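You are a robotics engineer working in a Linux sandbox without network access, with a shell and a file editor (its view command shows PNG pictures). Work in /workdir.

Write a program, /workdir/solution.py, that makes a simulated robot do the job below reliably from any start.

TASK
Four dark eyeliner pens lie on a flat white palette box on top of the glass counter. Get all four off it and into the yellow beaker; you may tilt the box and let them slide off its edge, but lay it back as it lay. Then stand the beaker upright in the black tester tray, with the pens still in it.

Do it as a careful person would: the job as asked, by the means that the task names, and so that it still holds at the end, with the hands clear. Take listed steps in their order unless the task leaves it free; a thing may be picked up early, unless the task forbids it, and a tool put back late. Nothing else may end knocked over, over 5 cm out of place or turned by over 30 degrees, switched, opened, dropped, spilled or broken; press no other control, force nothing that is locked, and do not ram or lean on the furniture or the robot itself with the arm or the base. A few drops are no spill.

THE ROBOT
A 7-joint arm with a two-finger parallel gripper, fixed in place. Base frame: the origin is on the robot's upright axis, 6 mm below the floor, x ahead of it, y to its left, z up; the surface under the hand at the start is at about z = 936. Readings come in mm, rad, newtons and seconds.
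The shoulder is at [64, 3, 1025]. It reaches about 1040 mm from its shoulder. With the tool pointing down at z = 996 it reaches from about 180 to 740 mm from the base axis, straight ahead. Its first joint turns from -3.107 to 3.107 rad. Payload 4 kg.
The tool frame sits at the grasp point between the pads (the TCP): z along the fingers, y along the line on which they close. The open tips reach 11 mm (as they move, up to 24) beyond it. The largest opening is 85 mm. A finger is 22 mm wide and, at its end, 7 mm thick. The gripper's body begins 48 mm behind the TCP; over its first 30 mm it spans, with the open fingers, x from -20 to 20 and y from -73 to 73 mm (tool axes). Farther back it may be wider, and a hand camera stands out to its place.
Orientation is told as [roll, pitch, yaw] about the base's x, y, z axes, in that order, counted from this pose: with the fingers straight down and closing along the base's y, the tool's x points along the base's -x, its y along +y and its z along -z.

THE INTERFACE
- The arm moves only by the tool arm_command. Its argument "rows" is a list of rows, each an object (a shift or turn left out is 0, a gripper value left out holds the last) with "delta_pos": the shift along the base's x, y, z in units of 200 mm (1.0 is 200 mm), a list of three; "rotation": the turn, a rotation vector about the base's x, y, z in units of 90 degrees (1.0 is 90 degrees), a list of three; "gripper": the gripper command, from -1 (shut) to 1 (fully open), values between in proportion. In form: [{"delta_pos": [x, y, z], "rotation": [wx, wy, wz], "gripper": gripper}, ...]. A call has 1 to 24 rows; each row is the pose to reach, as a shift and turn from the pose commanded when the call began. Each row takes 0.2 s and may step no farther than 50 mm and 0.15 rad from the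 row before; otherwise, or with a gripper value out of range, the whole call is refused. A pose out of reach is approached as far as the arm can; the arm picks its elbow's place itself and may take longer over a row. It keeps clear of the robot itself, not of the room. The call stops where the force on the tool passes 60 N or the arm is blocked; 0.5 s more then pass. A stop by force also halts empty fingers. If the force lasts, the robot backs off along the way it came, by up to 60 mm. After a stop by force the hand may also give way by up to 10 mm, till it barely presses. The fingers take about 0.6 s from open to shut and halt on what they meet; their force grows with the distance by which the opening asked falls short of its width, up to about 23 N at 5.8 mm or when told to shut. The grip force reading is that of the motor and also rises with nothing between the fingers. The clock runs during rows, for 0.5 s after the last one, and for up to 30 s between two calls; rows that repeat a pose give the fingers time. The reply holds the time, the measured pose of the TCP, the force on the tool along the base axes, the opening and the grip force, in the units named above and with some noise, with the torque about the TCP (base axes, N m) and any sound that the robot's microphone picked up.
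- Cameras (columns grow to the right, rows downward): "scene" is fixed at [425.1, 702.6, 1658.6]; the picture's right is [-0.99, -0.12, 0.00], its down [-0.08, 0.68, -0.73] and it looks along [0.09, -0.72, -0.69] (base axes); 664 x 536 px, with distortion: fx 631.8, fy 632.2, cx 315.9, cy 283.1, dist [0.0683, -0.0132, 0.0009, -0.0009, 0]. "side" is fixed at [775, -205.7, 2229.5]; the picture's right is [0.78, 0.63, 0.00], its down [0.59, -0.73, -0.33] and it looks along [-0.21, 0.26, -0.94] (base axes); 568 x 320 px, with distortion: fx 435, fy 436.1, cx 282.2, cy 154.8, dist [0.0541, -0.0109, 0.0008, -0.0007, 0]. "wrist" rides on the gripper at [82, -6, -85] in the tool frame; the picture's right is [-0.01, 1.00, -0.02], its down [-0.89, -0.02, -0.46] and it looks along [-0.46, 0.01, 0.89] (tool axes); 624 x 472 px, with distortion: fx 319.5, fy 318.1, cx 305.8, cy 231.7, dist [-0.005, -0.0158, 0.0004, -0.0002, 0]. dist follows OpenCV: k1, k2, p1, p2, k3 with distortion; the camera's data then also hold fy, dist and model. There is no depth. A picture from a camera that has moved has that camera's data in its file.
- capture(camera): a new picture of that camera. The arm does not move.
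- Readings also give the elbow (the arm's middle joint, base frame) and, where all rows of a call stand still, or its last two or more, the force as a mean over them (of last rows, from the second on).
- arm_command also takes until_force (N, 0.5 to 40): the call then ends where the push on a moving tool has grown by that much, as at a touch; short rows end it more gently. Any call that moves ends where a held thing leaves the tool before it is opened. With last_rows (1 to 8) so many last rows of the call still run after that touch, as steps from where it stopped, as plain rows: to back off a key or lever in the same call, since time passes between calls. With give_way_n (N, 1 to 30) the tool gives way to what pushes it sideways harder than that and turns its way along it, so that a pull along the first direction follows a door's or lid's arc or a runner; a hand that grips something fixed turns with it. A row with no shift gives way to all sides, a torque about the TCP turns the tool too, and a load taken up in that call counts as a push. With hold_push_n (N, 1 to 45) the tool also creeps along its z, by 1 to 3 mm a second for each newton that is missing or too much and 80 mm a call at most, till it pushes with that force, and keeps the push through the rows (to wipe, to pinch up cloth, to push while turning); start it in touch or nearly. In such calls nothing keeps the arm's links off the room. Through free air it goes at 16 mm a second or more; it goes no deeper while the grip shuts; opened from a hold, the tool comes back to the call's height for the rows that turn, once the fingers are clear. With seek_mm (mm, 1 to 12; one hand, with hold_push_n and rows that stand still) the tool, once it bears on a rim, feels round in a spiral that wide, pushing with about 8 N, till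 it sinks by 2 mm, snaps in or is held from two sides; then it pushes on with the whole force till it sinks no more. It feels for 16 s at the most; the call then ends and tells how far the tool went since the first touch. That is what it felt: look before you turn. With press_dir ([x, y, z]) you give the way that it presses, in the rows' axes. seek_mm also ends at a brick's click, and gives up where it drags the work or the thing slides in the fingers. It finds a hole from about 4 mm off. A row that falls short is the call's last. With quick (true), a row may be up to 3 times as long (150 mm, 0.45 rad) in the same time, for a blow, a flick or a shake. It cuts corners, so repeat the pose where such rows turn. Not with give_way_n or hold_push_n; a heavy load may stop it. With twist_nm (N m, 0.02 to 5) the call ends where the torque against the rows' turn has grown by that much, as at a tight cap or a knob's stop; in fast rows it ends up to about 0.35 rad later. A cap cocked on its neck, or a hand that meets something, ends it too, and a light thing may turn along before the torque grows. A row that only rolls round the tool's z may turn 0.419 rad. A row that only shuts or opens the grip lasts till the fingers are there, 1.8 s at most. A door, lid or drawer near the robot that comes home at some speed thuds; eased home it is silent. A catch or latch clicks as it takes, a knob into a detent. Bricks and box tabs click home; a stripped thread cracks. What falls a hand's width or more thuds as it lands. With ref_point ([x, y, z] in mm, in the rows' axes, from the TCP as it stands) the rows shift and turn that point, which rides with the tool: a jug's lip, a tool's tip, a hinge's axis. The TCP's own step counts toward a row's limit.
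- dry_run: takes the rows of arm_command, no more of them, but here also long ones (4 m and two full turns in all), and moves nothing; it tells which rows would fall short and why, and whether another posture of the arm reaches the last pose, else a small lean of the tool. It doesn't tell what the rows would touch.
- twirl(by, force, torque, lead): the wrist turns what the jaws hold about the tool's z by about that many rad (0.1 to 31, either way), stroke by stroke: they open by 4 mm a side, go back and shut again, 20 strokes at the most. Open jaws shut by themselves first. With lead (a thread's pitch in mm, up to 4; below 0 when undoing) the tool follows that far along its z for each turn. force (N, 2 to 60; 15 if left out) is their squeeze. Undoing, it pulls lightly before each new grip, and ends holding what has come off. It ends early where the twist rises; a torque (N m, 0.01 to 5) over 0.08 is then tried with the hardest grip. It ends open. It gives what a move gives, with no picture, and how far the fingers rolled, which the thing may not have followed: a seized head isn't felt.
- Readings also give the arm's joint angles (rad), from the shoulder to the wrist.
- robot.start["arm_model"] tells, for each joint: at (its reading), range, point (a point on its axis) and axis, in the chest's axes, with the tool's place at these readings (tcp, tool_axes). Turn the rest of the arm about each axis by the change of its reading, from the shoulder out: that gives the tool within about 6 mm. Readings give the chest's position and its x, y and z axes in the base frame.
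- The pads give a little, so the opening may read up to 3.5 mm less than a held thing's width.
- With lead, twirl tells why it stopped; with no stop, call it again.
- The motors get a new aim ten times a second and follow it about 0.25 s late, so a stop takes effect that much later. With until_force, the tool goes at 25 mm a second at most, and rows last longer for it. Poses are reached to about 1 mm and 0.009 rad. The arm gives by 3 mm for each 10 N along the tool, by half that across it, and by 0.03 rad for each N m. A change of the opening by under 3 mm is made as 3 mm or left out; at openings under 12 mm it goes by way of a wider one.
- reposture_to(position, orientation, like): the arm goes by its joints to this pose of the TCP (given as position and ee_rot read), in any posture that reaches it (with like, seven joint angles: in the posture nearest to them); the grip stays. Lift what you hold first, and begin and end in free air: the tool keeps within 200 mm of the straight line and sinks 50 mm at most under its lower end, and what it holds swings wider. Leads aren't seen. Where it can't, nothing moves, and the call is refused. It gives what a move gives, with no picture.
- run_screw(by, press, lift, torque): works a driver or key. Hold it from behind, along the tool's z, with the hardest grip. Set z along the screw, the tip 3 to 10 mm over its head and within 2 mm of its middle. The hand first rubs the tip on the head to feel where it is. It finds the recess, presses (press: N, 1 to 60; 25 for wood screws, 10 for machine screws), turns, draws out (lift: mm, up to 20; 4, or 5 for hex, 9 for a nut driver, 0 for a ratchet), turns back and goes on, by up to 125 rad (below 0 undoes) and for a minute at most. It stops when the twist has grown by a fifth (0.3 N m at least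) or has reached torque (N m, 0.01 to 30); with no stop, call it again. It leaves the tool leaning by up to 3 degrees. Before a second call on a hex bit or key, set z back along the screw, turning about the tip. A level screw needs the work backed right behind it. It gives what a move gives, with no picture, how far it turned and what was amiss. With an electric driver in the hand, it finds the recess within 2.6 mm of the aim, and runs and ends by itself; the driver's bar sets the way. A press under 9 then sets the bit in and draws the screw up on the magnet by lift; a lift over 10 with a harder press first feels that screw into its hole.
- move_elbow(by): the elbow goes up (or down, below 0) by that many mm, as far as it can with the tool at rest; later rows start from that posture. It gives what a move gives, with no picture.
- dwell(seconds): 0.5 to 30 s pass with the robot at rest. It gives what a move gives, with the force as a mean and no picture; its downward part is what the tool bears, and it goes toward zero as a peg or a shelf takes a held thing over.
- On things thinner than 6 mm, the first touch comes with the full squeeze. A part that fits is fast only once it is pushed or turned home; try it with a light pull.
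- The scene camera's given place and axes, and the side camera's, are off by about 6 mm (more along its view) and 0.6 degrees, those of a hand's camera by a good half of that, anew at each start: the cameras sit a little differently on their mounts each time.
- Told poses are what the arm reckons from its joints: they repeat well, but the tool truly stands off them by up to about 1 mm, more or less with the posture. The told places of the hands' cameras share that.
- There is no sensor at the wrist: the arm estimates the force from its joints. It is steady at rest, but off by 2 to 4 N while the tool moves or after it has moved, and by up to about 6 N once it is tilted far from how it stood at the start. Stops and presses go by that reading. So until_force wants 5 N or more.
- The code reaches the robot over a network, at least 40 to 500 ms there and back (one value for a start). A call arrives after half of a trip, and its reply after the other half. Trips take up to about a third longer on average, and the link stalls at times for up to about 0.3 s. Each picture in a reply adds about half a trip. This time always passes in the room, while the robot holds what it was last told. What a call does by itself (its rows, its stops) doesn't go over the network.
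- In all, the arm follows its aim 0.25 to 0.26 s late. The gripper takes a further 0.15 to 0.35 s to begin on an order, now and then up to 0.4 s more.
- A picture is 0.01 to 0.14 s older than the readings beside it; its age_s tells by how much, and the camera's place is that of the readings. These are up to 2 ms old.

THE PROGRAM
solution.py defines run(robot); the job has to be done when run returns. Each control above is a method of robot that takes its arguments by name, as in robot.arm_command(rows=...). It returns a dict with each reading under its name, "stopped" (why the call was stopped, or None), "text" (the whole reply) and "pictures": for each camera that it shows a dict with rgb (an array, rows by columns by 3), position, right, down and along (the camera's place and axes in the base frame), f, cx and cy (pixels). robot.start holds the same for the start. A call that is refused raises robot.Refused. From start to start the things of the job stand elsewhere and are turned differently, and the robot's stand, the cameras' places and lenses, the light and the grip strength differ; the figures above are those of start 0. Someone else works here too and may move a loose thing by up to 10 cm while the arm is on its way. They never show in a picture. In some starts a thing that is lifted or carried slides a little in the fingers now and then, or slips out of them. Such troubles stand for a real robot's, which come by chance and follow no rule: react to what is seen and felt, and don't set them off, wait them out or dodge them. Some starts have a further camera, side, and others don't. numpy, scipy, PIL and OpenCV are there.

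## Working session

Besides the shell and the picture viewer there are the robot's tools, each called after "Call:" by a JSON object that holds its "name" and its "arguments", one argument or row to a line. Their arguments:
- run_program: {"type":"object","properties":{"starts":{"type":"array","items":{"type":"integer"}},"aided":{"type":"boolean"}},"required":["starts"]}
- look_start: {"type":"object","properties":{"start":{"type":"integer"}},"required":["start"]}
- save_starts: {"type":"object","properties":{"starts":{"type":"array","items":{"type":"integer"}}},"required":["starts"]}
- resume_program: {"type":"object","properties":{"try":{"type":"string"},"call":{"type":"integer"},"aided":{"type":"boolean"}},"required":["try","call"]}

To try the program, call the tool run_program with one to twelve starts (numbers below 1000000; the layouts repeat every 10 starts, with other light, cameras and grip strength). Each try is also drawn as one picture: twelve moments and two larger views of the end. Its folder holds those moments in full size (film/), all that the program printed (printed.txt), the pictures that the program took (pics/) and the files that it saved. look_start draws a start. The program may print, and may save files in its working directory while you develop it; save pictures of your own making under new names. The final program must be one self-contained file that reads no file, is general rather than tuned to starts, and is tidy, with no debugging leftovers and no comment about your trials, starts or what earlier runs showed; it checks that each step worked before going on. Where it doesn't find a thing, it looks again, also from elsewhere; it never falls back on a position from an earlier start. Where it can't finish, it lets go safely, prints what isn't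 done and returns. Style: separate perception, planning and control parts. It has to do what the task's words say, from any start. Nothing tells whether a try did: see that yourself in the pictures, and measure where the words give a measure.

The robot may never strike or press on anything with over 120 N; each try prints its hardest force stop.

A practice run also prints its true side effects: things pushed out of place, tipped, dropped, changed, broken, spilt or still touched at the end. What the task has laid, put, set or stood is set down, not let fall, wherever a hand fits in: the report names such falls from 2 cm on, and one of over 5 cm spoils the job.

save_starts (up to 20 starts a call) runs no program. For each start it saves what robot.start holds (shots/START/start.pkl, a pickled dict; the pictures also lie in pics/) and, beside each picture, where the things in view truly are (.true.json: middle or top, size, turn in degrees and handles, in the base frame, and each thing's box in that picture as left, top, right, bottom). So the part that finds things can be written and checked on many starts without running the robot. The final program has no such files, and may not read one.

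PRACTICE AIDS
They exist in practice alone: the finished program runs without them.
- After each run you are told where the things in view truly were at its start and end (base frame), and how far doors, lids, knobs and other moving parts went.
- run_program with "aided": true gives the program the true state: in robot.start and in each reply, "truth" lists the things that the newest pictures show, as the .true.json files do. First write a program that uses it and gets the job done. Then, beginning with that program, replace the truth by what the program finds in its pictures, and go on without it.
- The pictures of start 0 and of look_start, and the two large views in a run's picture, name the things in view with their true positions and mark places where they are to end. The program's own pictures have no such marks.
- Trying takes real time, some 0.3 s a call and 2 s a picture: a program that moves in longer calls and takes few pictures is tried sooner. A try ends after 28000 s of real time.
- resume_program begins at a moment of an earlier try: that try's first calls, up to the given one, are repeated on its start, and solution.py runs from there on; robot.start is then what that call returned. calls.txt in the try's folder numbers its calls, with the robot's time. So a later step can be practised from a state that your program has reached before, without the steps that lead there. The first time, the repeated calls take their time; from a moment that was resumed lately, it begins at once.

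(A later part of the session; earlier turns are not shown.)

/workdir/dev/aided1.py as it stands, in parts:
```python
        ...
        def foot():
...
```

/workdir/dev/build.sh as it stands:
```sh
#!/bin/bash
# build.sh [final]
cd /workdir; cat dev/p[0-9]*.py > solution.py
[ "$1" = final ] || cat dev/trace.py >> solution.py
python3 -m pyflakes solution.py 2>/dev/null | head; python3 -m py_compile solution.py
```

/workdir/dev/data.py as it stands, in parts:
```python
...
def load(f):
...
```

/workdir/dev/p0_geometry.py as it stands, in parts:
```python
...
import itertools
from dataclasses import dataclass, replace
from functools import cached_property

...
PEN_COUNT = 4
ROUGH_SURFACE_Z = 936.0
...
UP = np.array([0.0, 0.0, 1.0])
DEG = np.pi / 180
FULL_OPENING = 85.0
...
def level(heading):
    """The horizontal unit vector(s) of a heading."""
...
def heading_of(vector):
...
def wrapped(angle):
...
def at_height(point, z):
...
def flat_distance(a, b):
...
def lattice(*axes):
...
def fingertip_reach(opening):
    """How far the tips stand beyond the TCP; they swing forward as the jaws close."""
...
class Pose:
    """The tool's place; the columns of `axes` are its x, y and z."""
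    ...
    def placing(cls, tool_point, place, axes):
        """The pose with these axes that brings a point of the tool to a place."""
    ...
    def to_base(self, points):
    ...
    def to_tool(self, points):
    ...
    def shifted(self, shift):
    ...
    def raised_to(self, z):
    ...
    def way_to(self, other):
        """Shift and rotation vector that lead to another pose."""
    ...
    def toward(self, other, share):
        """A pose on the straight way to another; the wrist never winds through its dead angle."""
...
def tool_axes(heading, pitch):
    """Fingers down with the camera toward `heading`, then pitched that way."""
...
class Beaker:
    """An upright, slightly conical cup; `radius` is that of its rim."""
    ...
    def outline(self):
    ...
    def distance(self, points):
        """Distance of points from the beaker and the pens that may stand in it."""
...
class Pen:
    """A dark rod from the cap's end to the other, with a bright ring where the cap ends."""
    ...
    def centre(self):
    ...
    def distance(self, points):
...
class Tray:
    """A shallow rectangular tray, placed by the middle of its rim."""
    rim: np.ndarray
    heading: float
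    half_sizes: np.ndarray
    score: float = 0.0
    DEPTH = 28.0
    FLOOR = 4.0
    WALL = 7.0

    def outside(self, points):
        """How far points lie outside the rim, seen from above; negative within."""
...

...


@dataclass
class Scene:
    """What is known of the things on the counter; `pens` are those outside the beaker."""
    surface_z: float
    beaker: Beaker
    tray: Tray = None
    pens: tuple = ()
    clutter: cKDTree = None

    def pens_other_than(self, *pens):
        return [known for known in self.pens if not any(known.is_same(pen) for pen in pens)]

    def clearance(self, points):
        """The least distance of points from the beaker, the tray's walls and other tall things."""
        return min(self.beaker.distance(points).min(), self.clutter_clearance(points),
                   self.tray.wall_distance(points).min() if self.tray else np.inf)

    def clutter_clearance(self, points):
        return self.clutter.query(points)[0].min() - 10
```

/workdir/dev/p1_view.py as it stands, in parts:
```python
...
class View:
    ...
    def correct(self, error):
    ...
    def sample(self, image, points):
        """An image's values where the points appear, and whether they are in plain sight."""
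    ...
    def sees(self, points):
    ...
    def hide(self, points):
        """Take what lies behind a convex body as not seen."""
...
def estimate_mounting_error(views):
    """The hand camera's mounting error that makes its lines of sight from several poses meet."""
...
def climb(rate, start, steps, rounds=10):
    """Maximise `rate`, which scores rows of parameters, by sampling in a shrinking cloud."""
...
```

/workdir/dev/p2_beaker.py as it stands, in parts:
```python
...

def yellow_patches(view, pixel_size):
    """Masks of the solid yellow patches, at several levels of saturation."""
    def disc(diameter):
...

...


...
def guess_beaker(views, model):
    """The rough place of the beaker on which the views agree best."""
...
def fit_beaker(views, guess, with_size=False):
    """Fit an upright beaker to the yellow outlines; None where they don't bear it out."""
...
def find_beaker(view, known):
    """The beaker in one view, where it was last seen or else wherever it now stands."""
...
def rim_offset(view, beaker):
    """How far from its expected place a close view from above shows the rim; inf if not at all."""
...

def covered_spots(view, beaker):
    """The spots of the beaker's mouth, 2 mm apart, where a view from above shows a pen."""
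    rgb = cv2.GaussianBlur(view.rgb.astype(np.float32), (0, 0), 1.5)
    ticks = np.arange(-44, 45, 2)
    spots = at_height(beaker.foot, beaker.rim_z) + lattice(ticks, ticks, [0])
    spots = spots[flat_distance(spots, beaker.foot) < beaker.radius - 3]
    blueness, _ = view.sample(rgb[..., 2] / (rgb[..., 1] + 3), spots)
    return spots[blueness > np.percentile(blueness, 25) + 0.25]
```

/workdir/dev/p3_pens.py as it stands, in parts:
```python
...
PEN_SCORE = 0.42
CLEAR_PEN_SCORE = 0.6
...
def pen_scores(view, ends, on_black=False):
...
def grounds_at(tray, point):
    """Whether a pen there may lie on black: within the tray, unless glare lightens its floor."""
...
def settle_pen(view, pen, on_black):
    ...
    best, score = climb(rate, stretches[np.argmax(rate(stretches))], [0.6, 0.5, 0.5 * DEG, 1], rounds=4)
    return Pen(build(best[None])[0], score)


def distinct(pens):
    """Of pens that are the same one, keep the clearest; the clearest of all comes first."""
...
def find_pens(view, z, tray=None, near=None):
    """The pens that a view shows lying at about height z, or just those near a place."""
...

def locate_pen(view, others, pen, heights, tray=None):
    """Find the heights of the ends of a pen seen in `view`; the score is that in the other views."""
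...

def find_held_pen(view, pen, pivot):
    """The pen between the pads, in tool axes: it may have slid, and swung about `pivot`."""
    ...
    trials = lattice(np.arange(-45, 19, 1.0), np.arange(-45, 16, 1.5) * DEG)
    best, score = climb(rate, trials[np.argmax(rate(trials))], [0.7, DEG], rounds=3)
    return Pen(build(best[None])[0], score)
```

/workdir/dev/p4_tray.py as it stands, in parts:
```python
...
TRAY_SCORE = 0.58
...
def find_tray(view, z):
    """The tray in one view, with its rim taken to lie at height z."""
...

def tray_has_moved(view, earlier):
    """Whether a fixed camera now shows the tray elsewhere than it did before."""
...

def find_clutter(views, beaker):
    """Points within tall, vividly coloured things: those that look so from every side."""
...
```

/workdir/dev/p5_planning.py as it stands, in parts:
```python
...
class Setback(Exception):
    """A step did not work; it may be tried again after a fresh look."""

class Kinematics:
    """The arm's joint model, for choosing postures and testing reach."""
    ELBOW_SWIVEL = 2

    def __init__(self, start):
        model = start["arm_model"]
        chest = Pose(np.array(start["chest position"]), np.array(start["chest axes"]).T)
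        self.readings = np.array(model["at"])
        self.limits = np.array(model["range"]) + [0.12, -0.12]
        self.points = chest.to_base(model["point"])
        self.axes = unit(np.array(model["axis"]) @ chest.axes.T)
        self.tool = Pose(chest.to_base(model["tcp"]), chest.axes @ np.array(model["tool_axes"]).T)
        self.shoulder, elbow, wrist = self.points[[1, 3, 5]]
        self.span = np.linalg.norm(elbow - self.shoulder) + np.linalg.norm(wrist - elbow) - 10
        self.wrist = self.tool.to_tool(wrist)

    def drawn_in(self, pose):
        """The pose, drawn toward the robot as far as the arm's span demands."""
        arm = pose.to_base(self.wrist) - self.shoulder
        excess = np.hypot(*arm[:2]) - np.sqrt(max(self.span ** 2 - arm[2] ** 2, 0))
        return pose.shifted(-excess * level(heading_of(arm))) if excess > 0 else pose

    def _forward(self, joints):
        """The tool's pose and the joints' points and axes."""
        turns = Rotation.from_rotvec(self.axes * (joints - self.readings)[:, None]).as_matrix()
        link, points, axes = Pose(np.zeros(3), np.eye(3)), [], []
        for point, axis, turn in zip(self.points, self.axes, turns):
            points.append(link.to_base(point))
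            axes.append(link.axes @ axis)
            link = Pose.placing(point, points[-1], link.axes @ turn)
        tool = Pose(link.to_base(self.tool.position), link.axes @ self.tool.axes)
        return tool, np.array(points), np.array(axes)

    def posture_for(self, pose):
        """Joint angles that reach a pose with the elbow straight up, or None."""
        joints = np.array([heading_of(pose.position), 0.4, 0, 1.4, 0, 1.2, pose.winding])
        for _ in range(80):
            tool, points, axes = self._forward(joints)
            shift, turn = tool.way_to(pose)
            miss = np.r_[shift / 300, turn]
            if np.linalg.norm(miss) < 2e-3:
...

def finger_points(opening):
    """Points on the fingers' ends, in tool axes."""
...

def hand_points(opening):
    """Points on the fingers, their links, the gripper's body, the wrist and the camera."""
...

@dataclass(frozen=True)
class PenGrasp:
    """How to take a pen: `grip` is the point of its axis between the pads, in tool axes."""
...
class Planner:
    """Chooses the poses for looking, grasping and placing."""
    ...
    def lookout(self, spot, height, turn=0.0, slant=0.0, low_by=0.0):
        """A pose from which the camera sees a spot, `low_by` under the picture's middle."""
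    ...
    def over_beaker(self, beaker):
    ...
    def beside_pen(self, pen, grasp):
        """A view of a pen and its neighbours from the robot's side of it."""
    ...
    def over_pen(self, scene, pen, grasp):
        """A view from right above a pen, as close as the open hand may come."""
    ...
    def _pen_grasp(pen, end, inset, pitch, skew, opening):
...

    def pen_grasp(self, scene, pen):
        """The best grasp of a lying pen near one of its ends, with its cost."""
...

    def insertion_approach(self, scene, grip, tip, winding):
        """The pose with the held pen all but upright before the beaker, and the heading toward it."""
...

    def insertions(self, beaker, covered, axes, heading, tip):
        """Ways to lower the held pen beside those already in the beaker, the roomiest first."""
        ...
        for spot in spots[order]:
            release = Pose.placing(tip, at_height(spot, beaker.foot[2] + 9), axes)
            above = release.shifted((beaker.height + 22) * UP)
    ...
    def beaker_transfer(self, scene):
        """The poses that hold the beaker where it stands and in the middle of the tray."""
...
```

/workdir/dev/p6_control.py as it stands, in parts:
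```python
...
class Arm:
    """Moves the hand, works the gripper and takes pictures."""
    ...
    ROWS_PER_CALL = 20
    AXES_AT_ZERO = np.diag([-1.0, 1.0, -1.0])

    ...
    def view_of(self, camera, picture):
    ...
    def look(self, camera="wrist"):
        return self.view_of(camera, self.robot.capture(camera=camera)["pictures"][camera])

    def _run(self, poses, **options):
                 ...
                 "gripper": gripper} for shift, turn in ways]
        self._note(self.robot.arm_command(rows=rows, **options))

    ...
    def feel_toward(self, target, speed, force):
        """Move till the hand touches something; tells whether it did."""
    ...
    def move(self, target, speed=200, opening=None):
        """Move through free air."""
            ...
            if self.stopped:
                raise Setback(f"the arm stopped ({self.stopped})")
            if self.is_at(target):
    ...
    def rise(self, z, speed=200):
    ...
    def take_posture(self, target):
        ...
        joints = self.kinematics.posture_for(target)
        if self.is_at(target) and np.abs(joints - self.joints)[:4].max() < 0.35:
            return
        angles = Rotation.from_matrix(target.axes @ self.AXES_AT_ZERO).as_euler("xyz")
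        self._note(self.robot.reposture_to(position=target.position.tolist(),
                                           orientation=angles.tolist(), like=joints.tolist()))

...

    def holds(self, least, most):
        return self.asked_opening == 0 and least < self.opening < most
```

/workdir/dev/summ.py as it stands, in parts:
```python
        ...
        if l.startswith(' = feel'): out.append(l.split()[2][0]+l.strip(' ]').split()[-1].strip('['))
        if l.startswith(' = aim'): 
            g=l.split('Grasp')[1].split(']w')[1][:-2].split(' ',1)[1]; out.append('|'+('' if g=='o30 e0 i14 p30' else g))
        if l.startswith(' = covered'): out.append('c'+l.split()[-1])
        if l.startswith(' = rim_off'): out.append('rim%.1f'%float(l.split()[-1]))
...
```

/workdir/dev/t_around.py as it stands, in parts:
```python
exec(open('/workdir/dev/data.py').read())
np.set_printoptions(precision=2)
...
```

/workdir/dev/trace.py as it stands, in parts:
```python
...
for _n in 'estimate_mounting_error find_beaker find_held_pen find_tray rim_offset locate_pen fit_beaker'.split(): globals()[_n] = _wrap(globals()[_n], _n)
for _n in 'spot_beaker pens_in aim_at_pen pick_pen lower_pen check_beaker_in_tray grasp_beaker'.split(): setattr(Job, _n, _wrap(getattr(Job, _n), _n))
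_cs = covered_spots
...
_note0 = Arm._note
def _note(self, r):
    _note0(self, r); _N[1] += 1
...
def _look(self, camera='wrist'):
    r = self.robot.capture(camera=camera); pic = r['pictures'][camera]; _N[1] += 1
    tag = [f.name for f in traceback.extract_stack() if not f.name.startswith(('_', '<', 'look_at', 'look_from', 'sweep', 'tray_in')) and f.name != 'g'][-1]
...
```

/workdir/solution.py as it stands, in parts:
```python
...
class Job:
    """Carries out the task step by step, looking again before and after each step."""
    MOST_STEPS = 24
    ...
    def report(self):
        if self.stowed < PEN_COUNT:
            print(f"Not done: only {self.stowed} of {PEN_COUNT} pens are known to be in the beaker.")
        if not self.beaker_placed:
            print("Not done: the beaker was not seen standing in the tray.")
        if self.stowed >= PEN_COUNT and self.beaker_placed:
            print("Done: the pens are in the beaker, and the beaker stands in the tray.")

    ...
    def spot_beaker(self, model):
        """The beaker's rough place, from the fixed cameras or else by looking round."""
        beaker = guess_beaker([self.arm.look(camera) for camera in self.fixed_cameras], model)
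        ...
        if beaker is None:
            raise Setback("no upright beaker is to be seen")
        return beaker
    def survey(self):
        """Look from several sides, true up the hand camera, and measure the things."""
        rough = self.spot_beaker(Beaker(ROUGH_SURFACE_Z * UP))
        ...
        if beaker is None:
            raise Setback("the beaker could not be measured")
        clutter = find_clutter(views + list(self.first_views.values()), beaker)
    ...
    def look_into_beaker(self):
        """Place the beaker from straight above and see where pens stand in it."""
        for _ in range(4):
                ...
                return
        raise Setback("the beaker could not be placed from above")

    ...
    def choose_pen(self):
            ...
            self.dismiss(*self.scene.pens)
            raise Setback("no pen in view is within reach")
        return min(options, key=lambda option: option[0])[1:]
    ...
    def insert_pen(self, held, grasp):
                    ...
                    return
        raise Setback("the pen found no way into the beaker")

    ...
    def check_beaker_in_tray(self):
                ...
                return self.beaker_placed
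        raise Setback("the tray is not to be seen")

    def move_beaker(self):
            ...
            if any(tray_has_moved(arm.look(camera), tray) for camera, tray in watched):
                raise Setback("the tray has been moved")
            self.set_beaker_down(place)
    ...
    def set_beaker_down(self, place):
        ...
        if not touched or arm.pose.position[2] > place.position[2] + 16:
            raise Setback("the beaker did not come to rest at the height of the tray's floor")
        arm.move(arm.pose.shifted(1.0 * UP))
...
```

```bash
cd /workdir; python3 dev/mont.py 3 0.75 runs/007_start105/c{25,26,28,33,34}_*.pkl runs/007_start102/c22*.pkl;  sed -n "/^#109 /,/^#128 /p" runs/007_start105/log.txt | grep -v "^#[0-9]* t" | cut -c1-200
```

```text
#109 look c30 search_for_pens wrist
 = pens_in []
#111 look c31 search_for_pens wrist
 = pens_in []
#113 look c32 search_for_pens wrist
 = pens_in [Pen[474.7 254.7 944.  544.8 170.6 944. ]L110s0.67]
#115 look c33 aim_at_pen wrist
 = pens_in [Pen[475.4 250.9 944.  545.4 165.1 944. ]L111s0.79]
#118 look c34 aim_at_pen wrist
 = locate_pen Pen[474.3 248.  952.5 542.3 164.8 951.3]L107s0.79
 = aim_at_pen [Pen[474.3 248.  952.5 542.3 164.8 951.3]L107s0.79, Grasp(Pose[479.  242.2 973.1]w-78 o30 e0 i14 p30)]
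 = feel True [0.2 0.4 7.4]
 = pick_pen Pen[-16.8   0.   14.1  75.6   0.   68.9]L107s0.00
#127 look c35 insert_pen wrist
 = find_held_pen Pen[-16.5   0.   14.5  76.6   0.   68.3]L107s0.92
 = fit_beaker Beaker[731.5 175.9 926. ]h101.0r39.6
 = find_beaker Beaker[731.5 175.9 926. ]h101.0r39.6
```

View /workdir/pics/m.png

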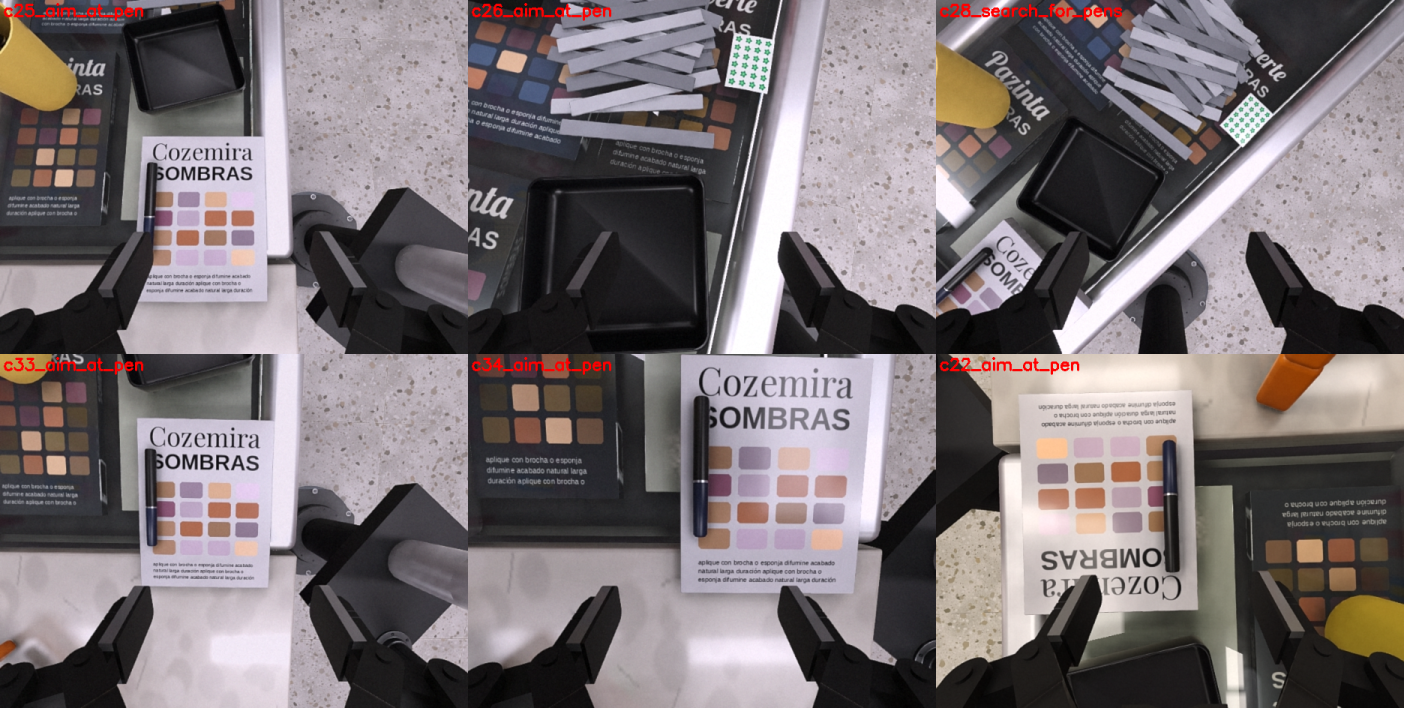

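```bash
cd /workdir; cp dev/p5_planning.py /tmp/p5_old.py; python3 - <<'EOF'
p='/workdir/dev/p5_planning.py'; s=open(p).read()
a=s.index('class Kinematics'); b=s.index('def finger_points')
s=s[:a]+'''class Kinematics:
    """The arm as a shoulder, an elbow and a ball wrist, for testing reach and choosing postures."""

    def __init__(self, start):
        model = start["arm_model"]
        chest = Pose(np.array(start["chest position"]), np.array(start["chest axes"]).T)
        tool = Pose(chest.to_base(model["tcp"]), chest.axes @ np.array(model["tool_axes"]).T)
        self.shoulder, elbow, wrist = chest.to_base(model["point"])[[1, 3, 5]]
        self.upper_arm = np.linalg.norm(elbow - self.shoulder)
        self.forearm = np.linalg.norm(wrist - elbow)
        self.wrist = tool.to_tool(wrist)
        self.limits = np.array(model["range"]) + [0.08, -0.08]

    def drawn_in(self, pose):
        """The pose, drawn toward the robot as far as the arm's span demands."""
        arm = pose.to_base(self.wrist) - self.shoulder
        span = self.upper_arm + self.forearm - 10
        excess = np.hypot(*arm[:2]) - np.sqrt(max(span ** 2 - arm[2] ** 2, 0))
        return pose.shifted(-excess * level(heading_of(arm))) if excess > 0 else pose

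    def posture_for(self, pose):
        """The joint angles for a pose, with the elbow straight up and the wrist least wound."""
        arm = pose.to_base(self.wrist) - self.shoulder
        upper, fore = self.upper_arm, self.forearm
        elbow = np.arccos(np.clip((arm @ arm - upper ** 2 - fore ** 2) / (2 * upper * fore), -1, 1))
        shoulder = (np.arctan2(np.hypot(*arm[:2]), arm[2])
                    - np.arctan2(fore * np.sin(elbow), upper + fore * np.cos(elbow)))
        forearm_axes = Rotation.from_euler("ZY", [heading_of(arm), shoulder + elbow]).as_matrix()
        wrist = Rotation.from_matrix(forearm_axes.T @ pose.axes * [-1, -1, 1]).as_euler("ZYZ") * [-1, 1, -1]
        if abs(wrist[0]) > 2.2:
            wrist = wrapped(wrist * [1, -1, 1] + [np.pi, 0, np.pi])
        return np.r_[heading_of(arm), shoulder, 0, elbow, wrist]

    def reaches(self, *poses):
        joints = np.array([self.posture_for(pose) for pose in poses])
        return (all(self.drawn_in(pose) is pose for pose in poses)
                and np.all((joints > self.limits[:, 0]) & (joints < self.limits[:, 1])))


'''+s[b:]
s=s.replace('''@dataclass(frozen=True)
class PenGrasp''','''def way_is_clear(scene, start, target, tool_points):
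    """Whether points that ride with the tool keep off all known things on the straight way."""
    swept = np.vstack([start.toward(target, share).to_base(tool_points) for share in np.linspace(0, 1, 15)])
    return scene.clearance(swept) > 10 and swept[:, 2].min() > scene.surface_z + 35


@dataclass(frozen=True)
class PenGrasp''')
open(p,'w').write(s)

p='/workdir/dev/p6_control.py'; s=open(p).read()
s=s.replace("np.abs(joints - self.joints)[:4].max() < 0.35","np.all(np.abs(joints - self.joints) < self.POSTURE_SLACK)")
s=s.replace("    AXES_AT_ZERO =","    POSTURE_SLACK = np.array([0.35, 0.35, 0.35, 0.35, 1.0, 1.0, 1.0])\n    AXES_AT_ZERO =")
s=s.replace('''f"the arm stopped ({self.stopped})"''','''f"the arm {self.stopped.split(';')[0]}"''')
open(p,'w').write(s)
EOF
cat > dev/t_ik.py <<'EOF'
exec(open('/workdir/dev/data.py').read())
np.set_printoptions(precision=2)
s=pickle.load(open('shots/9/start.pkl','rb')); K=Kinematics(s)
src=open('/tmp/p5_old.py').read(); exec(src[src.index('class Kinematics'):src.index('def finger_points')].replace('class Kinematics','class Old')); O=Old(s)
rng=np.random.default_rng(0); E=[]
for i in range(300):
    p=Pose(np.array([rng.uniform(350,800),rng.uniform(-100,400),rng.uniform(950,1200)]),tool_axes(rng.uniform(-2,2),rng.uniform(0,1)))
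    if K.reaches(p): E.append(np.linalg.norm(O._forward(K.posture_for(p))[0].way_to(p),axis=1))
print(len(E),np.max(E,0))
for name,ax,z in (('down',tool_axes(0,0),996),('p30',tool_axes(0,30*DEG),1000),('tang30',tool_axes(-1.57,30*DEG),1000),('top',tool_axes(0,38*DEG),1110),('ins',tool_axes(210*DEG,-52*DEG),1170),('inslow',tool_axes(210*DEG,-52*DEG),1040),('ins15',tool_axes(210*DEG,-67*DEG),1040),('b',tool_axes(0,55*DEG),1000),('b20',tool_axes(20*DEG,55*DEG),1000),('b45',tool_axes(0,45*DEG),1000)):
    ok=[r for r in range(200,1150,10) if K.reaches(Pose(np.array([r,0,z],float),ax))]
    print(name,ok[0],ok[-1],len(ok)==(ok[-1]-ok[0])//10+1,*[K.posture_for(Pose(np.array([r,0,z],float),ax)) for r in (600,800)])
EOF
python3 dev/t_ik.py
```

```text
223 [6.58 0.  ]
down 200 730 True [-0.    0.58  0.    1.23 -0.    1.34  0.  ] [-0.    1.21  0.    0.   -0.    1.94  0.  ]
p30 340 900 True [-0.01  0.27  0.    1.85 -0.01  0.5   0.01] [-0.    0.71  0.    1.1  -0.    0.81  0.01]
tang30 200 730 True [ 0.28  0.65  0.    1.21  0.51  1.45 -1.95] [ 0.2   1.26  0.    0.    0.55  1.94 -1.58]
top 260 900 True [-0.01  0.1   0.    1.76 -0.01  0.62  0.01] [-0.    0.58  0.    1.06 -0.    0.84  0.01]
ins 270 900 True [-0.37  0.1   0.    1.73 -0.92  0.88 -1.79] [-0.23  0.56  0.    1.07 -0.75  0.91 -2.1 ]
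inslow 400 960 True [-0.37  0.25  0.    2.01 -1.32  0.68 -1.24] [-0.23  0.64  0.    1.36 -1.03  0.68 -1.7 ]
ins15 500 1000 True [-0.47  0.35  0.    2.19 -1.82  0.92 -0.64] [-0.29  0.67  0.    1.56 -1.69  0.74 -1.02]
b 540 1020 True [-0.01  0.24  0.    2.29  0.02 -0.34 -0.01] [-0.01  0.59  0.    1.65  0.07 -0.06 -0.06]
b20 510 1000 True [-0.29  0.29  0.    2.2  -1.92  0.55  2.38] [-0.18  0.64  0.    1.56 -1.46  0.43  1.77]
b45 470 980 True [-0.01  0.21  0.    2.12 -0.24  0.02  0.24] [-0.    0.61  0.    1.46 -0.01  0.28  0.01]
```

```bash
cd /workdir; cat > dev/p7_job.py <<'EOF'
# ======================================================================================
# The job: keeping track of the scene
# ======================================================================================

class Observer:
    """Moves the hand camera about and keeps the scene up to date."""
    TRAVEL_HEIGHT = 160.0

    def __init__(self, arm, planner, first_views):
        self.arm, self.planner, self.first_views = arm, planner, first_views
        self.fixed_cameras = [camera for camera in first_views if camera != "wrist"]
        self.scene = Scene()

    @property
    def safe_z(self):
        return self.scene.surface_z + self.TRAVEL_HEIGHT

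    def look_from(self, pose):
        self.arm.travel(pose, self.safe_z, FULL_OPENING)
        return self.arm.look()

    def look_at(self, place, height, **how):
        return self.look_from(self.planner.lookout(at_height(place, self.scene.surface_z), height, **how))

    def sweep(self, centre, height):
        """Views of the counter at a place and then round it."""
        ahead, aside = level(heading_of(centre) + np.array([0, np.pi / 2]))
        for forth, left in ((0, 0), (1, 0), (1, -1), (0, -1), (0, 1), (1, 1), (2, 0.5), (2, -0.5), (-1, 0)):
            place = centre + 160 * (forth * ahead + left * aside)
            if 330 < np.hypot(*place[:2]) < 930:
                yield self.look_at(place, height)

    def spot_beaker(self, model):
        """The beaker's rough place, from the fixed cameras or else by looking round."""
        beaker = guess_beaker([self.arm.look(camera) for camera in self.fixed_cameras], model)
        if beaker is None:
            ahead = at_height([560, 160], model.foot[2])
            self.arm.rise(self.safe_z + 80)
            self.arm.take_posture(self.planner.lookout(ahead, 400))
            guesses = (guess_beaker([view], model) for view in self.sweep(ahead, 400))
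            beaker = next((guess for guess in guesses if guess is not None), None)
        if beaker is None:
            raise Setback("no upright beaker is to be seen")
        return beaker

    def survey(self):
        """Look from several sides, true up the hand camera, and measure the things."""
        arm, scene = self.arm, self.scene
        rough = self.spot_beaker(Beaker(scene.surface_z * UP))
        inward = -level(heading_of(rough.foot))
        arm.take_posture(self.planner.lookout(rough.foot + 170 * inward, 400))
        views = [arm.look()]
        views += [self.look_at(rough.foot + 90 * inward, 340, turn=turn * DEG, slant=24 * DEG)
                  for turn in (-50, 50)]
        views.append(self.look_from(self.planner.over_beaker(rough)))
        arm.mounting_error = estimate_mounting_error(views + [self.first_views["wrist"]])
        for view in views:
            view.correct(arm.mounting_error)
        scene.beaker = fit_beaker(views, guess_beaker(views, rough) or rough, with_size=True)
        if scene.beaker is None:
            raise Setback("the beaker could not be measured")
        scene.surface_z = scene.beaker.foot[2]
        scene.clutter = find_clutter(views + list(self.first_views.values()), scene.beaker)
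        scene.tray = self.tray_in(views)
        self.note_pens(views[0])
        scene.pen_place = np.mean([pen.centre for pen in scene.pens] or [rough.foot + 250 * inward], axis=0)

    def look_into_beaker(self):
        """Place the beaker from straight above and see where pens stand in it."""
        arm, scene = self.arm, self.scene
        for _ in range(3):
            known = scene.beaker
            pose = self.planner.over_beaker(known)
            arm.travel(pose, self.safe_z, FULL_OPENING)
            arm.take_posture(pose)
            view = arm.look()
            found = find_beaker(view, known)
            scene.beaker = found or self.spot_beaker(known)
            if found is not None and flat_distance(found.foot, known.foot) < 15:
                scene.covered = covered_spots(view, found)
                return
        raise Setback("the beaker could not be placed from above")

    def follow_beaker(self, view):
        """Check the beaker's place in a view; tells whether it still stands where it stood."""
        found = find_beaker(view, self.scene.beaker)
        if found is None:
            raise Setback("the beaker is no longer in view")
        if flat_distance(found.foot, self.scene.beaker.foot) < 9:
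            return True
        self.scene.beaker = found
        return False

    def tray_in(self, views):
        trays = (find_tray(view, self.scene.surface_z + Tray.DEPTH) for view in views)
        return next((tray for tray in trays if tray is not None), None)

    def place_tray(self):
        """Place the tray from straight above."""
        scene = self.scene
        for _ in range(3):
            place = scene.tray.rim if scene.tray else scene.pen_place
            scene.tray = self.tray_in(self.sweep(place, 330))
            if scene.tray is None:
                break
            if flat_distance(scene.tray.rim, place) < 50:
                return
        raise Setback("the tray is not to be seen")

    def tray_by_fixed_cameras(self):
        """The tray as each fixed camera sees it; a held beaker hides it from the hand camera."""
        rim = self.scene.tray.rim
        seen = {camera: find_tray(self.arm.look(camera), rim[2]) for camera in self.fixed_cameras}
        return {camera: tray for camera, tray in seen.items() if tray and flat_distance(tray.rim, rim) < 130}

    def pens_in(self, view):
        """The pens seen outside the beaker, but for those that have proved false or beyond help."""
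        scene = self.scene
        pens = find_pens(view.hide(scene.beaker.outline()), scene.surface_z + 18, scene.tray)
        return [pen for pen in pens if np.hypot(*pen.centre[:2]) < 900
                and scene.failures_at(pen) < (5 if pen.score > CLEAR_PEN_SCORE else 2)]

    def note_pens(self, view):
        """Bring the list of pens up to date with a view; gives also the doubtful ones in it."""
        scene = self.scene
        seen = self.pens_in(view)
        sure = [pen for pen in seen if pen.score > CLEAR_PEN_SCORE or nearest_pen(scene.pens, pen)]
        scene.pens = sure + [pen for pen in scene.pens_other_than(*sure) if not shows_whole(view, pen)]
        return seen

    def search_for_pens(self, missing):
        """Look over the counter: briefly when no pen is missing, else till one turns up."""
        doubtful = []
        for view in itertools.islice(self.sweep(self.scene.pen_place, 310), None if missing > 0 else 2):
            doubtful += self.note_pens(view)
            if self.scene.pens:
                return
        self.scene.pens = distinct(doubtful)[:1] if missing > 0 else []

    def place_pen(self, pen, grasp):
        """Place a roughly known pen exactly, by two close views."""
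        scene = self.scene
        from_aside = self.look_from(self.planner.beside_pen(pen, grasp))
        self.note_pens(from_aside)
        pen = nearest_pen(scene.pens, pen) or pen
        from_above = self.look_from(self.planner.over_pen(scene, pen, grasp))
        located = [locate_pen(from_above, from_aside, seen, scene.surface_z, scene.tray)
                   for seen in find_pens(from_above, pen.centre[2], scene.tray, near=pen.centre)]
        located = distinct([seen for seen in located if seen is not None])
        scene.pens = located + scene.pens_other_than(pen, *located)
        exact = nearest_pen(located, pen)
        if exact is None:
            scene.failures.append(pen.centre)
            raise Setback("a closer look showed no pen where one was expected")
        return exact


# ======================================================================================
# The job: the steps
# ======================================================================================

@dataclass(frozen=True)
class Load:
    """A thing in the hand: how wide it may be, and how to put it back where it was taken."""
    name: str
    widths: tuple
    origin: Pose
    safe_z: float
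    opening: float


class Job:
    """Carries out the task step by step, looking again before and after each step."""
    MOST_STEPS = 26
    MOST_SETBACKS_IN_A_ROW = 7

    def __init__(self, robot):
        self.arm = Arm(robot)
        first_views = {camera: self.arm.view_of(camera, picture)
                       for camera, picture in robot.start["pictures"].items()}
        self.planner = Planner(self.arm.kinematics, first_views["wrist"])
        self.observer = Observer(self.arm, self.planner, first_views)
        self.scene = self.observer.scene
        self.load = None
        self.stowed = 0
        self.cover_before_slip = None
        self.counter_searched = False
        self.beaker_placed = False

    def carry_out(self):
        setbacks = 0
        for _ in range(self.MOST_STEPS):
            try:
                self.take_next_step()
                setbacks = 0
            except Setback as setback:
                print(f"Setback: {setback}.")
                setbacks += 1
            if self.beaker_placed or setbacks >= self.MOST_SETBACKS_IN_A_ROW:
                break
        self.withdraw()
        self.report()

    def take_next_step(self):
        observer, scene = self.observer, self.scene
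        if self.load is not None:
            self.put_back()
        if scene.beaker is None:
            observer.survey()
        self.check_beaker_contents()
        if not scene.pens and not self.counter_searched:
            observer.search_for_pens(PEN_COUNT - self.stowed)
            self.counter_searched = not scene.pens
        if scene.pens:
            self.stow_pen()
            return
        observer.place_tray()
        self.beaker_placed = scene.beaker_is_in_tray()
        if not self.beaker_placed:
            self.move_beaker()

    def check_beaker_contents(self):
        """Look into the beaker, and correct the count if pens have fallen in or out."""
        before = len(self.scene.covered)
        self.observer.look_into_beaker()
        now = len(self.scene.covered)
        if self.cover_before_slip is not None and now > self.cover_before_slip + LEAST_COVER_OF_A_PEN:
            self.stowed += 1
        self.cover_before_slip = None
        if self.stowed > 0 and now < max(0.55 * before, self.stowed * LEAST_COVER_OF_A_PEN):
            self.stowed = min(self.stowed - 1, round(now / USUAL_COVER_OF_A_PEN))
            self.counter_searched = False

    def withdraw(self):
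        """Set down what may still be held, and take the hand clear."""
        arm = self.arm
        try:
            if self.load is not None:
                if self.holds_load():
                    arm.feel_toward(arm.pose.shifted((self.scene.surface_z - arm.pose.position[2]) * UP), 25, 6)
                self.let_go(self.load.opening)
            arm.rise(self.observer.safe_z)
        except Setback as setback:
            print(f"Not done: the hand is not clear, as {setback}.")

    def report(self):
        if self.stowed < PEN_COUNT:
            print(f"Not done: only {self.stowed} of {PEN_COUNT} pens are known to be in the beaker.")
        if not self.beaker_placed:
            print("Not done: the beaker was not seen standing in the tray.")
        if self.stowed >= PEN_COUNT and self.beaker_placed:
            print("Done: the pens are in the beaker, and the beaker stands in the tray.")

    # ---- what the hand holds ----

    def holds_load(self):
        return self.load.widths[0] < self.arm.opening < self.load.widths[1]

    def check_load(self):
        if not self.holds_load():
            raise Setback(f"the {self.load.name} is not between the fingers")

    def let_go(self, opening, back_off=60):
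        self.arm.grip(max(opening, self.arm.opening + 6))
        self.load = None
        self.arm.move(self.arm.pose.shifted(back_off * (0.4 * UP - self.arm.pose.axes[:, 2])), speed=80)

    def put_back(self):
        """After a setback, return what is held to where it was taken, and open the hand."""
        load = self.load
        if self.holds_load():
            self.arm.travel(load.origin.shifted(40 * UP), load.safe_z)
            self.arm.feel_toward(load.origin.shifted(-3 * UP), speed=20, force=6)
        elif load.name == "pen":
            self.cover_before_slip = len(self.scene.covered)
        else:
            self.counter_searched = False
        self.let_go(load.opening)

    # ---- the pens ----

    def stow_pen(self):
        scene = self.scene
        pen = self.observer.place_pen(*self.plan_for(scene.pens))
        pen, grasp = self.plan_for([pen])
        if grasp.blocked:
            self.push_pen_free(pen, grasp)
            return
        self.pick_pen(pen, grasp)
        self.stowed = min(self.stowed, PEN_COUNT - 1)
        self.insert_pen(grasp.held(pen), grasp)
        self.stowed += 1
        self.let_go(self.planner.RELEASE_OPENING, back_off=45)

    def plan_for(self, pens):
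        """The pen that is easiest to take, with its grasp."""
        choice = self.planner.choose_pen(self.scene, pens)
        if choice is None:
            self.scene.failures += [pen.centre for pen in pens] * 3
            self.scene.pens = self.scene.pens_other_than(*pens)
            raise Setback("no pen in view is within reach")
        return choice

    def touch_down(self, pose, opening):
        """Lower the fingertips to what a pen lies on; tells whether they met it."""
        arm = self.arm
        hover = pose.shifted(45 * UP)
        if np.linalg.norm(arm.pose.way_to(hover)[1]) > 20 * DEG:
            arm.travel(hover, self.observer.safe_z, opening)
        else:
            arm.move(hover, opening=opening)
        return arm.feel_toward(pose.shifted(-8 * UP), speed=18, force=5)

    def push_pen_free(self, pen, grasp):
        """Slide a pen lengthwise along its neighbour, so that the ends of both stand free."""
        arm = self.arm
        start, stroke = self.planner.pen_push(self.scene, pen, grasp.end)
        self.scene.failures.append(grasp.place)
        if not self.touch_down(start, 0):
            raise Setback("the fingers found no footing behind a hemmed-in pen")
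        arm.move(arm.pose.shifted(2.5 * UP))
        arm.feel_toward(arm.pose.shifted(stroke), speed=25, force=7)
        arm.move(arm.pose.shifted(30 * UP - 0.1 * stroke), speed=80)
        self.scene.pens = []

    def pick_pen(self, pen, grasp):
        arm, scene = self.arm, self.scene
        if self.touch_down(grasp.pose, grasp.opening):
            arm.move(arm.pose.shifted(1.0 * UP))
        self.load = Load("pen", (9, 16), arm.pose, self.observer.safe_z + 70, grasp.opening)
        arm.grip(0)
        scene.pens = scene.pens_other_than(pen)
        if not self.holds_load():
            scene.failures.append(grasp.place)
        self.check_load()
        arm.rise(scene.surface_z + 82, speed=80)

    def insert_pen(self, held, grasp):
        """Turn the held pen upright, see how it sits in the fingers, and lower it into the beaker."""
        arm, scene = self.arm, self.scene
        for _ in range(4):
            self.check_load()
            tip = held.ends[1 - grasp.end]
            before, heading = self.planner.insertion_approach(scene, grasp.grip, tip, arm.pose.winding)
            if way_is_clear(scene, arm.pose, before, np.vstack([hand_points(12), np.linspace(*held.ends, 6)])):
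                arm.move(before)
            else:
                arm.travel(before, self.observer.safe_z)
            self.check_load()
            view = arm.look()
            held = find_held_pen(view, held, grasp.grip)
            seen_tip = held.ends[1 - grasp.end]
            as_planned = self.observer.follow_beaker(view) and np.linalg.norm(seen_tip - tip) < 9
            if as_planned and self.lower_pen(seen_tip, heading):
                return
        raise Setback("the pen found no way into the beaker")

    def lower_pen(self, tip, heading):
        """Lower the upright pen beside those in the beaker; tells whether it got to the bottom."""
        arm, beaker = self.arm, self.scene.beaker
        for way in itertools.islice(self.planner.insertions(self.scene, arm.pose.axes, heading, tip), 4):
            arm.move(way.above, speed=120)
            arm.feel_toward(way.release, speed=50, force=6)
            self.check_load()
            found = fit_beaker([arm.look()], beaker)
            in_place = found is not None and flat_distance(found.foot, beaker.foot) < 14
            if in_place and arm.pose.position[2] < way.release.position[2] + 22:
                return True
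            arm.move(way.above, speed=80)
            if not in_place:
                break
        return False

    # ---- the beaker ----

    def move_beaker(self):
        arm, scene = self.arm, self.scene
        tray_before = self.observer.tray_by_fixed_cameras()
        grasp, place = self.planner.beaker_transfer(scene)
        carry_z = place.position[2] - Tray.FLOOR + Tray.DEPTH + 14
        self.grasp_beaker(grasp, carry_z)
        arm.rise(carry_z, speed=60)
        arm.move(place.raised_to(carry_z), speed=100)
        self.check_load()
        if has_moved(tray_before, self.observer.tray_by_fixed_cameras()):
            raise Setback("the tray has been moved")
        touched = arm.feel_toward(place.shifted(-9 * UP), speed=18, force=6)
        self.check_load()
        if not touched or arm.pose.position[2] > place.position[2] + 16:
            raise Setback("the beaker did not come to rest at the height of the tray's floor")
        arm.move(arm.pose.shifted(1.0 * UP))
        scene.beaker = replace(scene.beaker, foot=at_height(scene.tray.rim, scene.surface_z + Tray.FLOOR))
        self.let_go(FULL_OPENING, back_off=70)

    def grasp_beaker(self, grasp, carry_z):
        arm = self.arm
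        before = grasp.shifted(-90 * grasp.axes[:, 2])
        arm.travel(before, self.observer.safe_z, FULL_OPENING)
        if not self.observer.follow_beaker(arm.look()):
            raise Setback("the beaker has been moved")
        arm.feel_toward(grasp, speed=40, force=7)
        if np.linalg.norm(arm.pose.position - grasp.position) > 6 or rim_offset(arm.look(), self.scene.beaker) > 9:
            arm.move(before, speed=70)
            raise Setback("the fingers did not get round the beaker")
        self.load = Load("beaker", (55, 82), arm.pose, carry_z, FULL_OPENING)
        arm.grip(0)
        self.check_load()


def run(robot):
    Job(robot).carry_out()
EOF
python3 - <<'EOF'
def edit(p,*pairs):
    p='/workdir/dev/'+p; s=open(p).read()
    for a,b in pairs:
        if isinstance(a,tuple):
            i=s.index(a[0]); j=s.index(a[1],i) if a[1] else len(s); s=s[:i]+b+s[j:]
        else:
            assert a in s,(p,a); s=s.replace(a,b)
    open(p,'w').write(s)
open('/workdir/dev/ed.py','w').write('''def edit(p,*pairs):
    p='/workdir/dev/'+p; s=open(p).read()
    for a,b in pairs:
        if isinstance(a,tuple):
            i=s.index(a[0]); j=s.index(a[1],i) if a[1] else len(s); s=s[:i]+b+s[j:]
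        else:
            assert a in s,(p,a); s=s.replace(a,b)
    open(p,'w').write(s)
''')
edit('p0_geometry.py',("dataclass, replace","dataclass, field, replace"),
(('class Scene:','    def pens_other_than'),'''class Scene:
    """What is known of the things on the counter."""
    surface_z: float = ROUGH_SURFACE_Z
    beaker: Beaker = None
    tray: Tray = None
    clutter: cKDTree = None                         # points within other tall things
    pens: list = field(default_factory=list)        # the pens outside the beaker
    pen_place: np.ndarray = None                    # where the pens lay at first
    failures: list = field(default_factory=list)    # places where going for a pen came to nothing
    covered: np.ndarray = field(default_factory=lambda: np.zeros((0, 3)))   # see covered_spots

    def beaker_is_in_tray(self):
        return bool(self.tray.outside(self.beaker.foot) < -Beaker.TAPER * self.beaker.radius - Tray.WALL)

    def failures_at(self, pen):
        return sum(pen.distance(at_height(place, pen.centre[2])) < 8 for place in self.failures)

'''))
edit('p2_beaker.py',(('def covered_spots',None),'''def covered_spots(view, beaker):
    """Where a view from above shows pens in the beaker's mouth: offsets from its middle, 2 mm apart."""
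    rgb = cv2.GaussianBlur(view.rgb.astype(np.float32), (0, 0), 1.5)
    ticks = np.arange(-44, 45, 2)
    offsets = lattice(ticks, ticks, [0])
    offsets = offsets[np.linalg.norm(offsets, axis=1) < beaker.radius - 3]
    blueness, _ = view.sample(rgb[..., 2] / (rgb[..., 1] + 3), at_height(beaker.foot, beaker.rim_z) + offsets)
    return offsets[blueness > np.percentile(blueness, 25) + 0.25]


'''),("\ndef yellow_patches","\nLEAST_COVER_OF_A_PEN = 20\nUSUAL_COVER_OF_A_PEN = 65\n\n\ndef yellow_patches"))
edit('p3_pens.py',(('def locate_pen','def find_held_pen'),'''def nearest_pen(pens, pen):
    """Of some pens, the one that may be a given one seen from elsewhere."""
    near = [other for other in pens if flat_distance(other.centre, pen.centre) < 26]
    return min(near, key=lambda other: flat_distance(other.centre, pen.centre), default=None)


def shows_whole(view, pen):
    flanks = np.outer([-2, 2], pen.radius * np.cross(UP, pen.direction))
    return bool(view.sees(np.linspace(*pen.ends, 9)[:, None] + flanks).all())


def locate_pen(view, other, pen, surface_z, tray):
    """A pen seen in one view, with its ends at the heights where the other view shows them."""
    sights = (pen.ends - view.position) / (pen.ends[:, 2:] - view.position[2])

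    def build(rows):
        levels = rows[:, :1] + rows[:, 1:] * [-1, 1]
        return pen.ends + sights * (levels - pen.ends[:, 2])[..., None]

    def rate(rows):
        scores = [pen_scores(other, build(rows), on_black) for on_black in grounds_at(tray, pen.centre)]
        return np.max(scores, axis=0) - 0.004 * np.abs(rows[:, 1])

    trials = lattice(surface_z + np.arange(-20, 50, 1.5), np.arange(-16, 17, 2))
    best, score = climb(rate, trials[np.argmax(rate(trials))], [1, 1], rounds=3)
    if score < 0.8 * PEN_SCORE or best[0] < surface_z - 8:
        return None
    return Pen(build(best[None])[0], pen.score)


'''),("    return Pen(build(best[None])[0], score)\n\n\ndef distinct","    return Pen(build(best[None])[0], score)\n\n\ndef distinct"),
('''[0.7, DEG], rounds=3)
    return Pen(build(best[None])[0], score)''','''[0.7, DEG], rounds=3)
    ends = build(best[None])[0]
    return Pen(ends, score) if score > 0.55 and np.abs(ends - pen.ends).max() > 5 else pen'''))
edit('p4_tray.py',(('def tray_has_moved','def find_clutter'),'''def has_moved(before, after):
    """Whether the cameras that showed the tray clearly both times now show it elsewhere."""
    shifts = [flat_distance(before[camera].rim, after[camera].rim) for camera in before
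              if camera in after and before[camera].score > TRAY_SCORE + 0.08]
    return min(shifts, default=0) > 15


'''))
edit('p5_planning.py',
('''    heading: float

    @property
    def hover(self):
        return self.pose.shifted(45 * UP)
''','''    heading: float
    blocked: bool = False

    @property
    def place(self):
        return self.pose.to_base(self.grip)
'''),
(('    def pen_grasp','    def insertion_approach'),'''    def _pen_grasps(self, scene, pen):
        """Grasps of a lying pen near one of its ends, each with its cost."""
        others = scene.pens_other_than(pen)
        for end, inset, pitch, (skew, opening) in itertools.product(
                (0, 1), (14, 28, 45), (30, 15, 45), ((0, 30), (0, 24), (0, 19), (22, 36), (-22, 36))):
            grasp = self._pen_grasp(pen, end, inset, pitch * DEG, skew * DEG, opening)
            if abs(grasp.pose.winding) > 160 * DEG:
                continue
            fingers = grasp.pose.to_base(finger_points(opening))
            gap = min((other.distance(fingers).min() for other in others), default=np.inf)
            room = scene.clearance(grasp.pose.to_base(hand_points(opening)))
            awkwardness = (0.3 * (inset - 14) + 0.2 * abs(pitch - 30) + 0.3 * abs(skew)
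                           + 0.3 * abs(opening - 30) + 0.02 * abs(grasp.pose.winding / DEG + 60))
            failures = sum(flat_distance(place, grasp.place) < 10 for place in scene.failures)
            risk = 4 * np.clip(2.5 - gap, 0, 2) + 25 * (gap < 0.5) + max(0, 7 - room) + 8 * failures
            yield awkwardness + risk, replace(grasp, blocked=gap < 0.5)

    def choose_pen(self, scene, pens):
        """The pen that is easiest to take, with its grasp; of equals, the one nearest the beaker."""
        options = [(cost + 0.02 * flat_distance(pen.centre, scene.beaker.foot), pen, grasp)
                   for pen in pens for cost, grasp in self._pen_grasps(scene, pen)]
        for _, pen, grasp in sorted(options, key=lambda option: option[0]):
            if self.kinematics.reaches(grasp.pose, grasp.pose.shifted(25 * UP)):
                return pen, grasp
        return None

    @staticmethod
    def pen_push(scene, pen, end):
        """Where the shut fingers stand behind a pen's end, clear of its neighbours, and their stroke."""
        heading = heading_of(pen.ends[1 - end] - pen.ends[end])
        behind = pen.ends[end] - 18 * level(heading) - pen.radius * UP
        others = scene.pens_other_than(pen)
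        spot = max((behind + side * level(heading + np.pi / 2) for side in (0, -4, 4)),
                   key=lambda spot: min(other.distance(spot + 45 * level(heading)) for other in others))
        return Pose.placing(fingertip_reach(0) * UP, spot, tool_axes(heading, 0)), 48 * level(heading)

'''),
(('    def insertions','        order = '),'''    def insertions(self, scene, axes, heading, tip):
        """Ways to lower the held pen beside those already in the beaker, the roomiest first."""
        beaker, heads, feet = scene.beaker, scene.covered, -0.7 * scene.covered
        ahead, aside = level([heading, heading + np.pi / 2])

        def room(spot):
            lane = spot + np.outer([-15, 0, 10], ahead)
            return (flat_distance(lane[:, None], heads).min(initial=10)
                    + 0.3 * flat_distance(spot, feet).min(initial=7))

        offsets = np.array([(-12, 15), (-12, -15), (-19, 0), (-3, 19), (-3, -19), (-6, 0), (8, 0)])
        spots = offsets * beaker.radius / 38 @ [ahead, aside]
'''),("at_height(spot, beaker.foot[2] + 9)","beaker.foot + spot + 9 * UP"),
("def finger_points","@lru_cache\ndef finger_points"),("def hand_points","@lru_cache\ndef hand_points"))
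edit('p0_geometry.py',("import cached_property","import cached_property, lru_cache"))
edit('p6_control.py',(("\n    def holds",None),"\n\n"),
("        self._note(self.robot.arm_command(rows=rows, **options))","        self._note(self._call(self.robot.arm_command, rows=rows, **options))"),
('''self._note(self.robot.reposture_to(position=target.position.tolist(),
                                           orientation=angles.tolist(), like=joints.tolist()))''','''self._note(self._call(self.robot.reposture_to, position=target.position.tolist(),
                              orientation=angles.tolist(), like=joints.tolist()))'''),
('self.robot.capture(camera=camera)["pictures"]','self._call(self.robot.capture, camera=camera)["pictures"]'),
("    def _note(self",'''    def _call(self, control, **arguments):
        try:
            return control(**arguments)
        except self.robot.Refused as refusal:
            raise Setback(f"the robot refused a call ({refusal})") from refusal

    def _note(self'''))
edit('trace.py',("for _n in 'spot_beaker pens_in aim_at_pen pick_pen lower_pen check_beaker_in_tray grasp_beaker'.split(): setattr(Job, _n, _wrap(getattr(Job, _n), _n))",
"for _n in 'plan_for push_pen_free lower_pen put_back'.split(): setattr(Job, _n, _wrap(getattr(Job, _n), _n))\nfor _n in 'spot_beaker pens_in place_pen'.split(): setattr(Observer, _n, _wrap(getattr(Observer, _n), _n))"))
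edit('summ.py',("if l.startswith(' = aim'): ","if l.startswith(' = plan_for') and L[i-1].startswith(' = place_pen'):"),("        if l.startswith(' = covered')","        if l.startswith((' = push',' = put_back')): out.append(l.split()[1]); continue\n        if l.startswith(' = covered')"))
EOF
dev/build.sh; python3 -c "import pyflakes"
```

```text
Traceback (most recent call last):
  File "<string>", line 1, in <module>
    import pyflakes
ModuleNotFoundError: No module named 'pyflakes'
```

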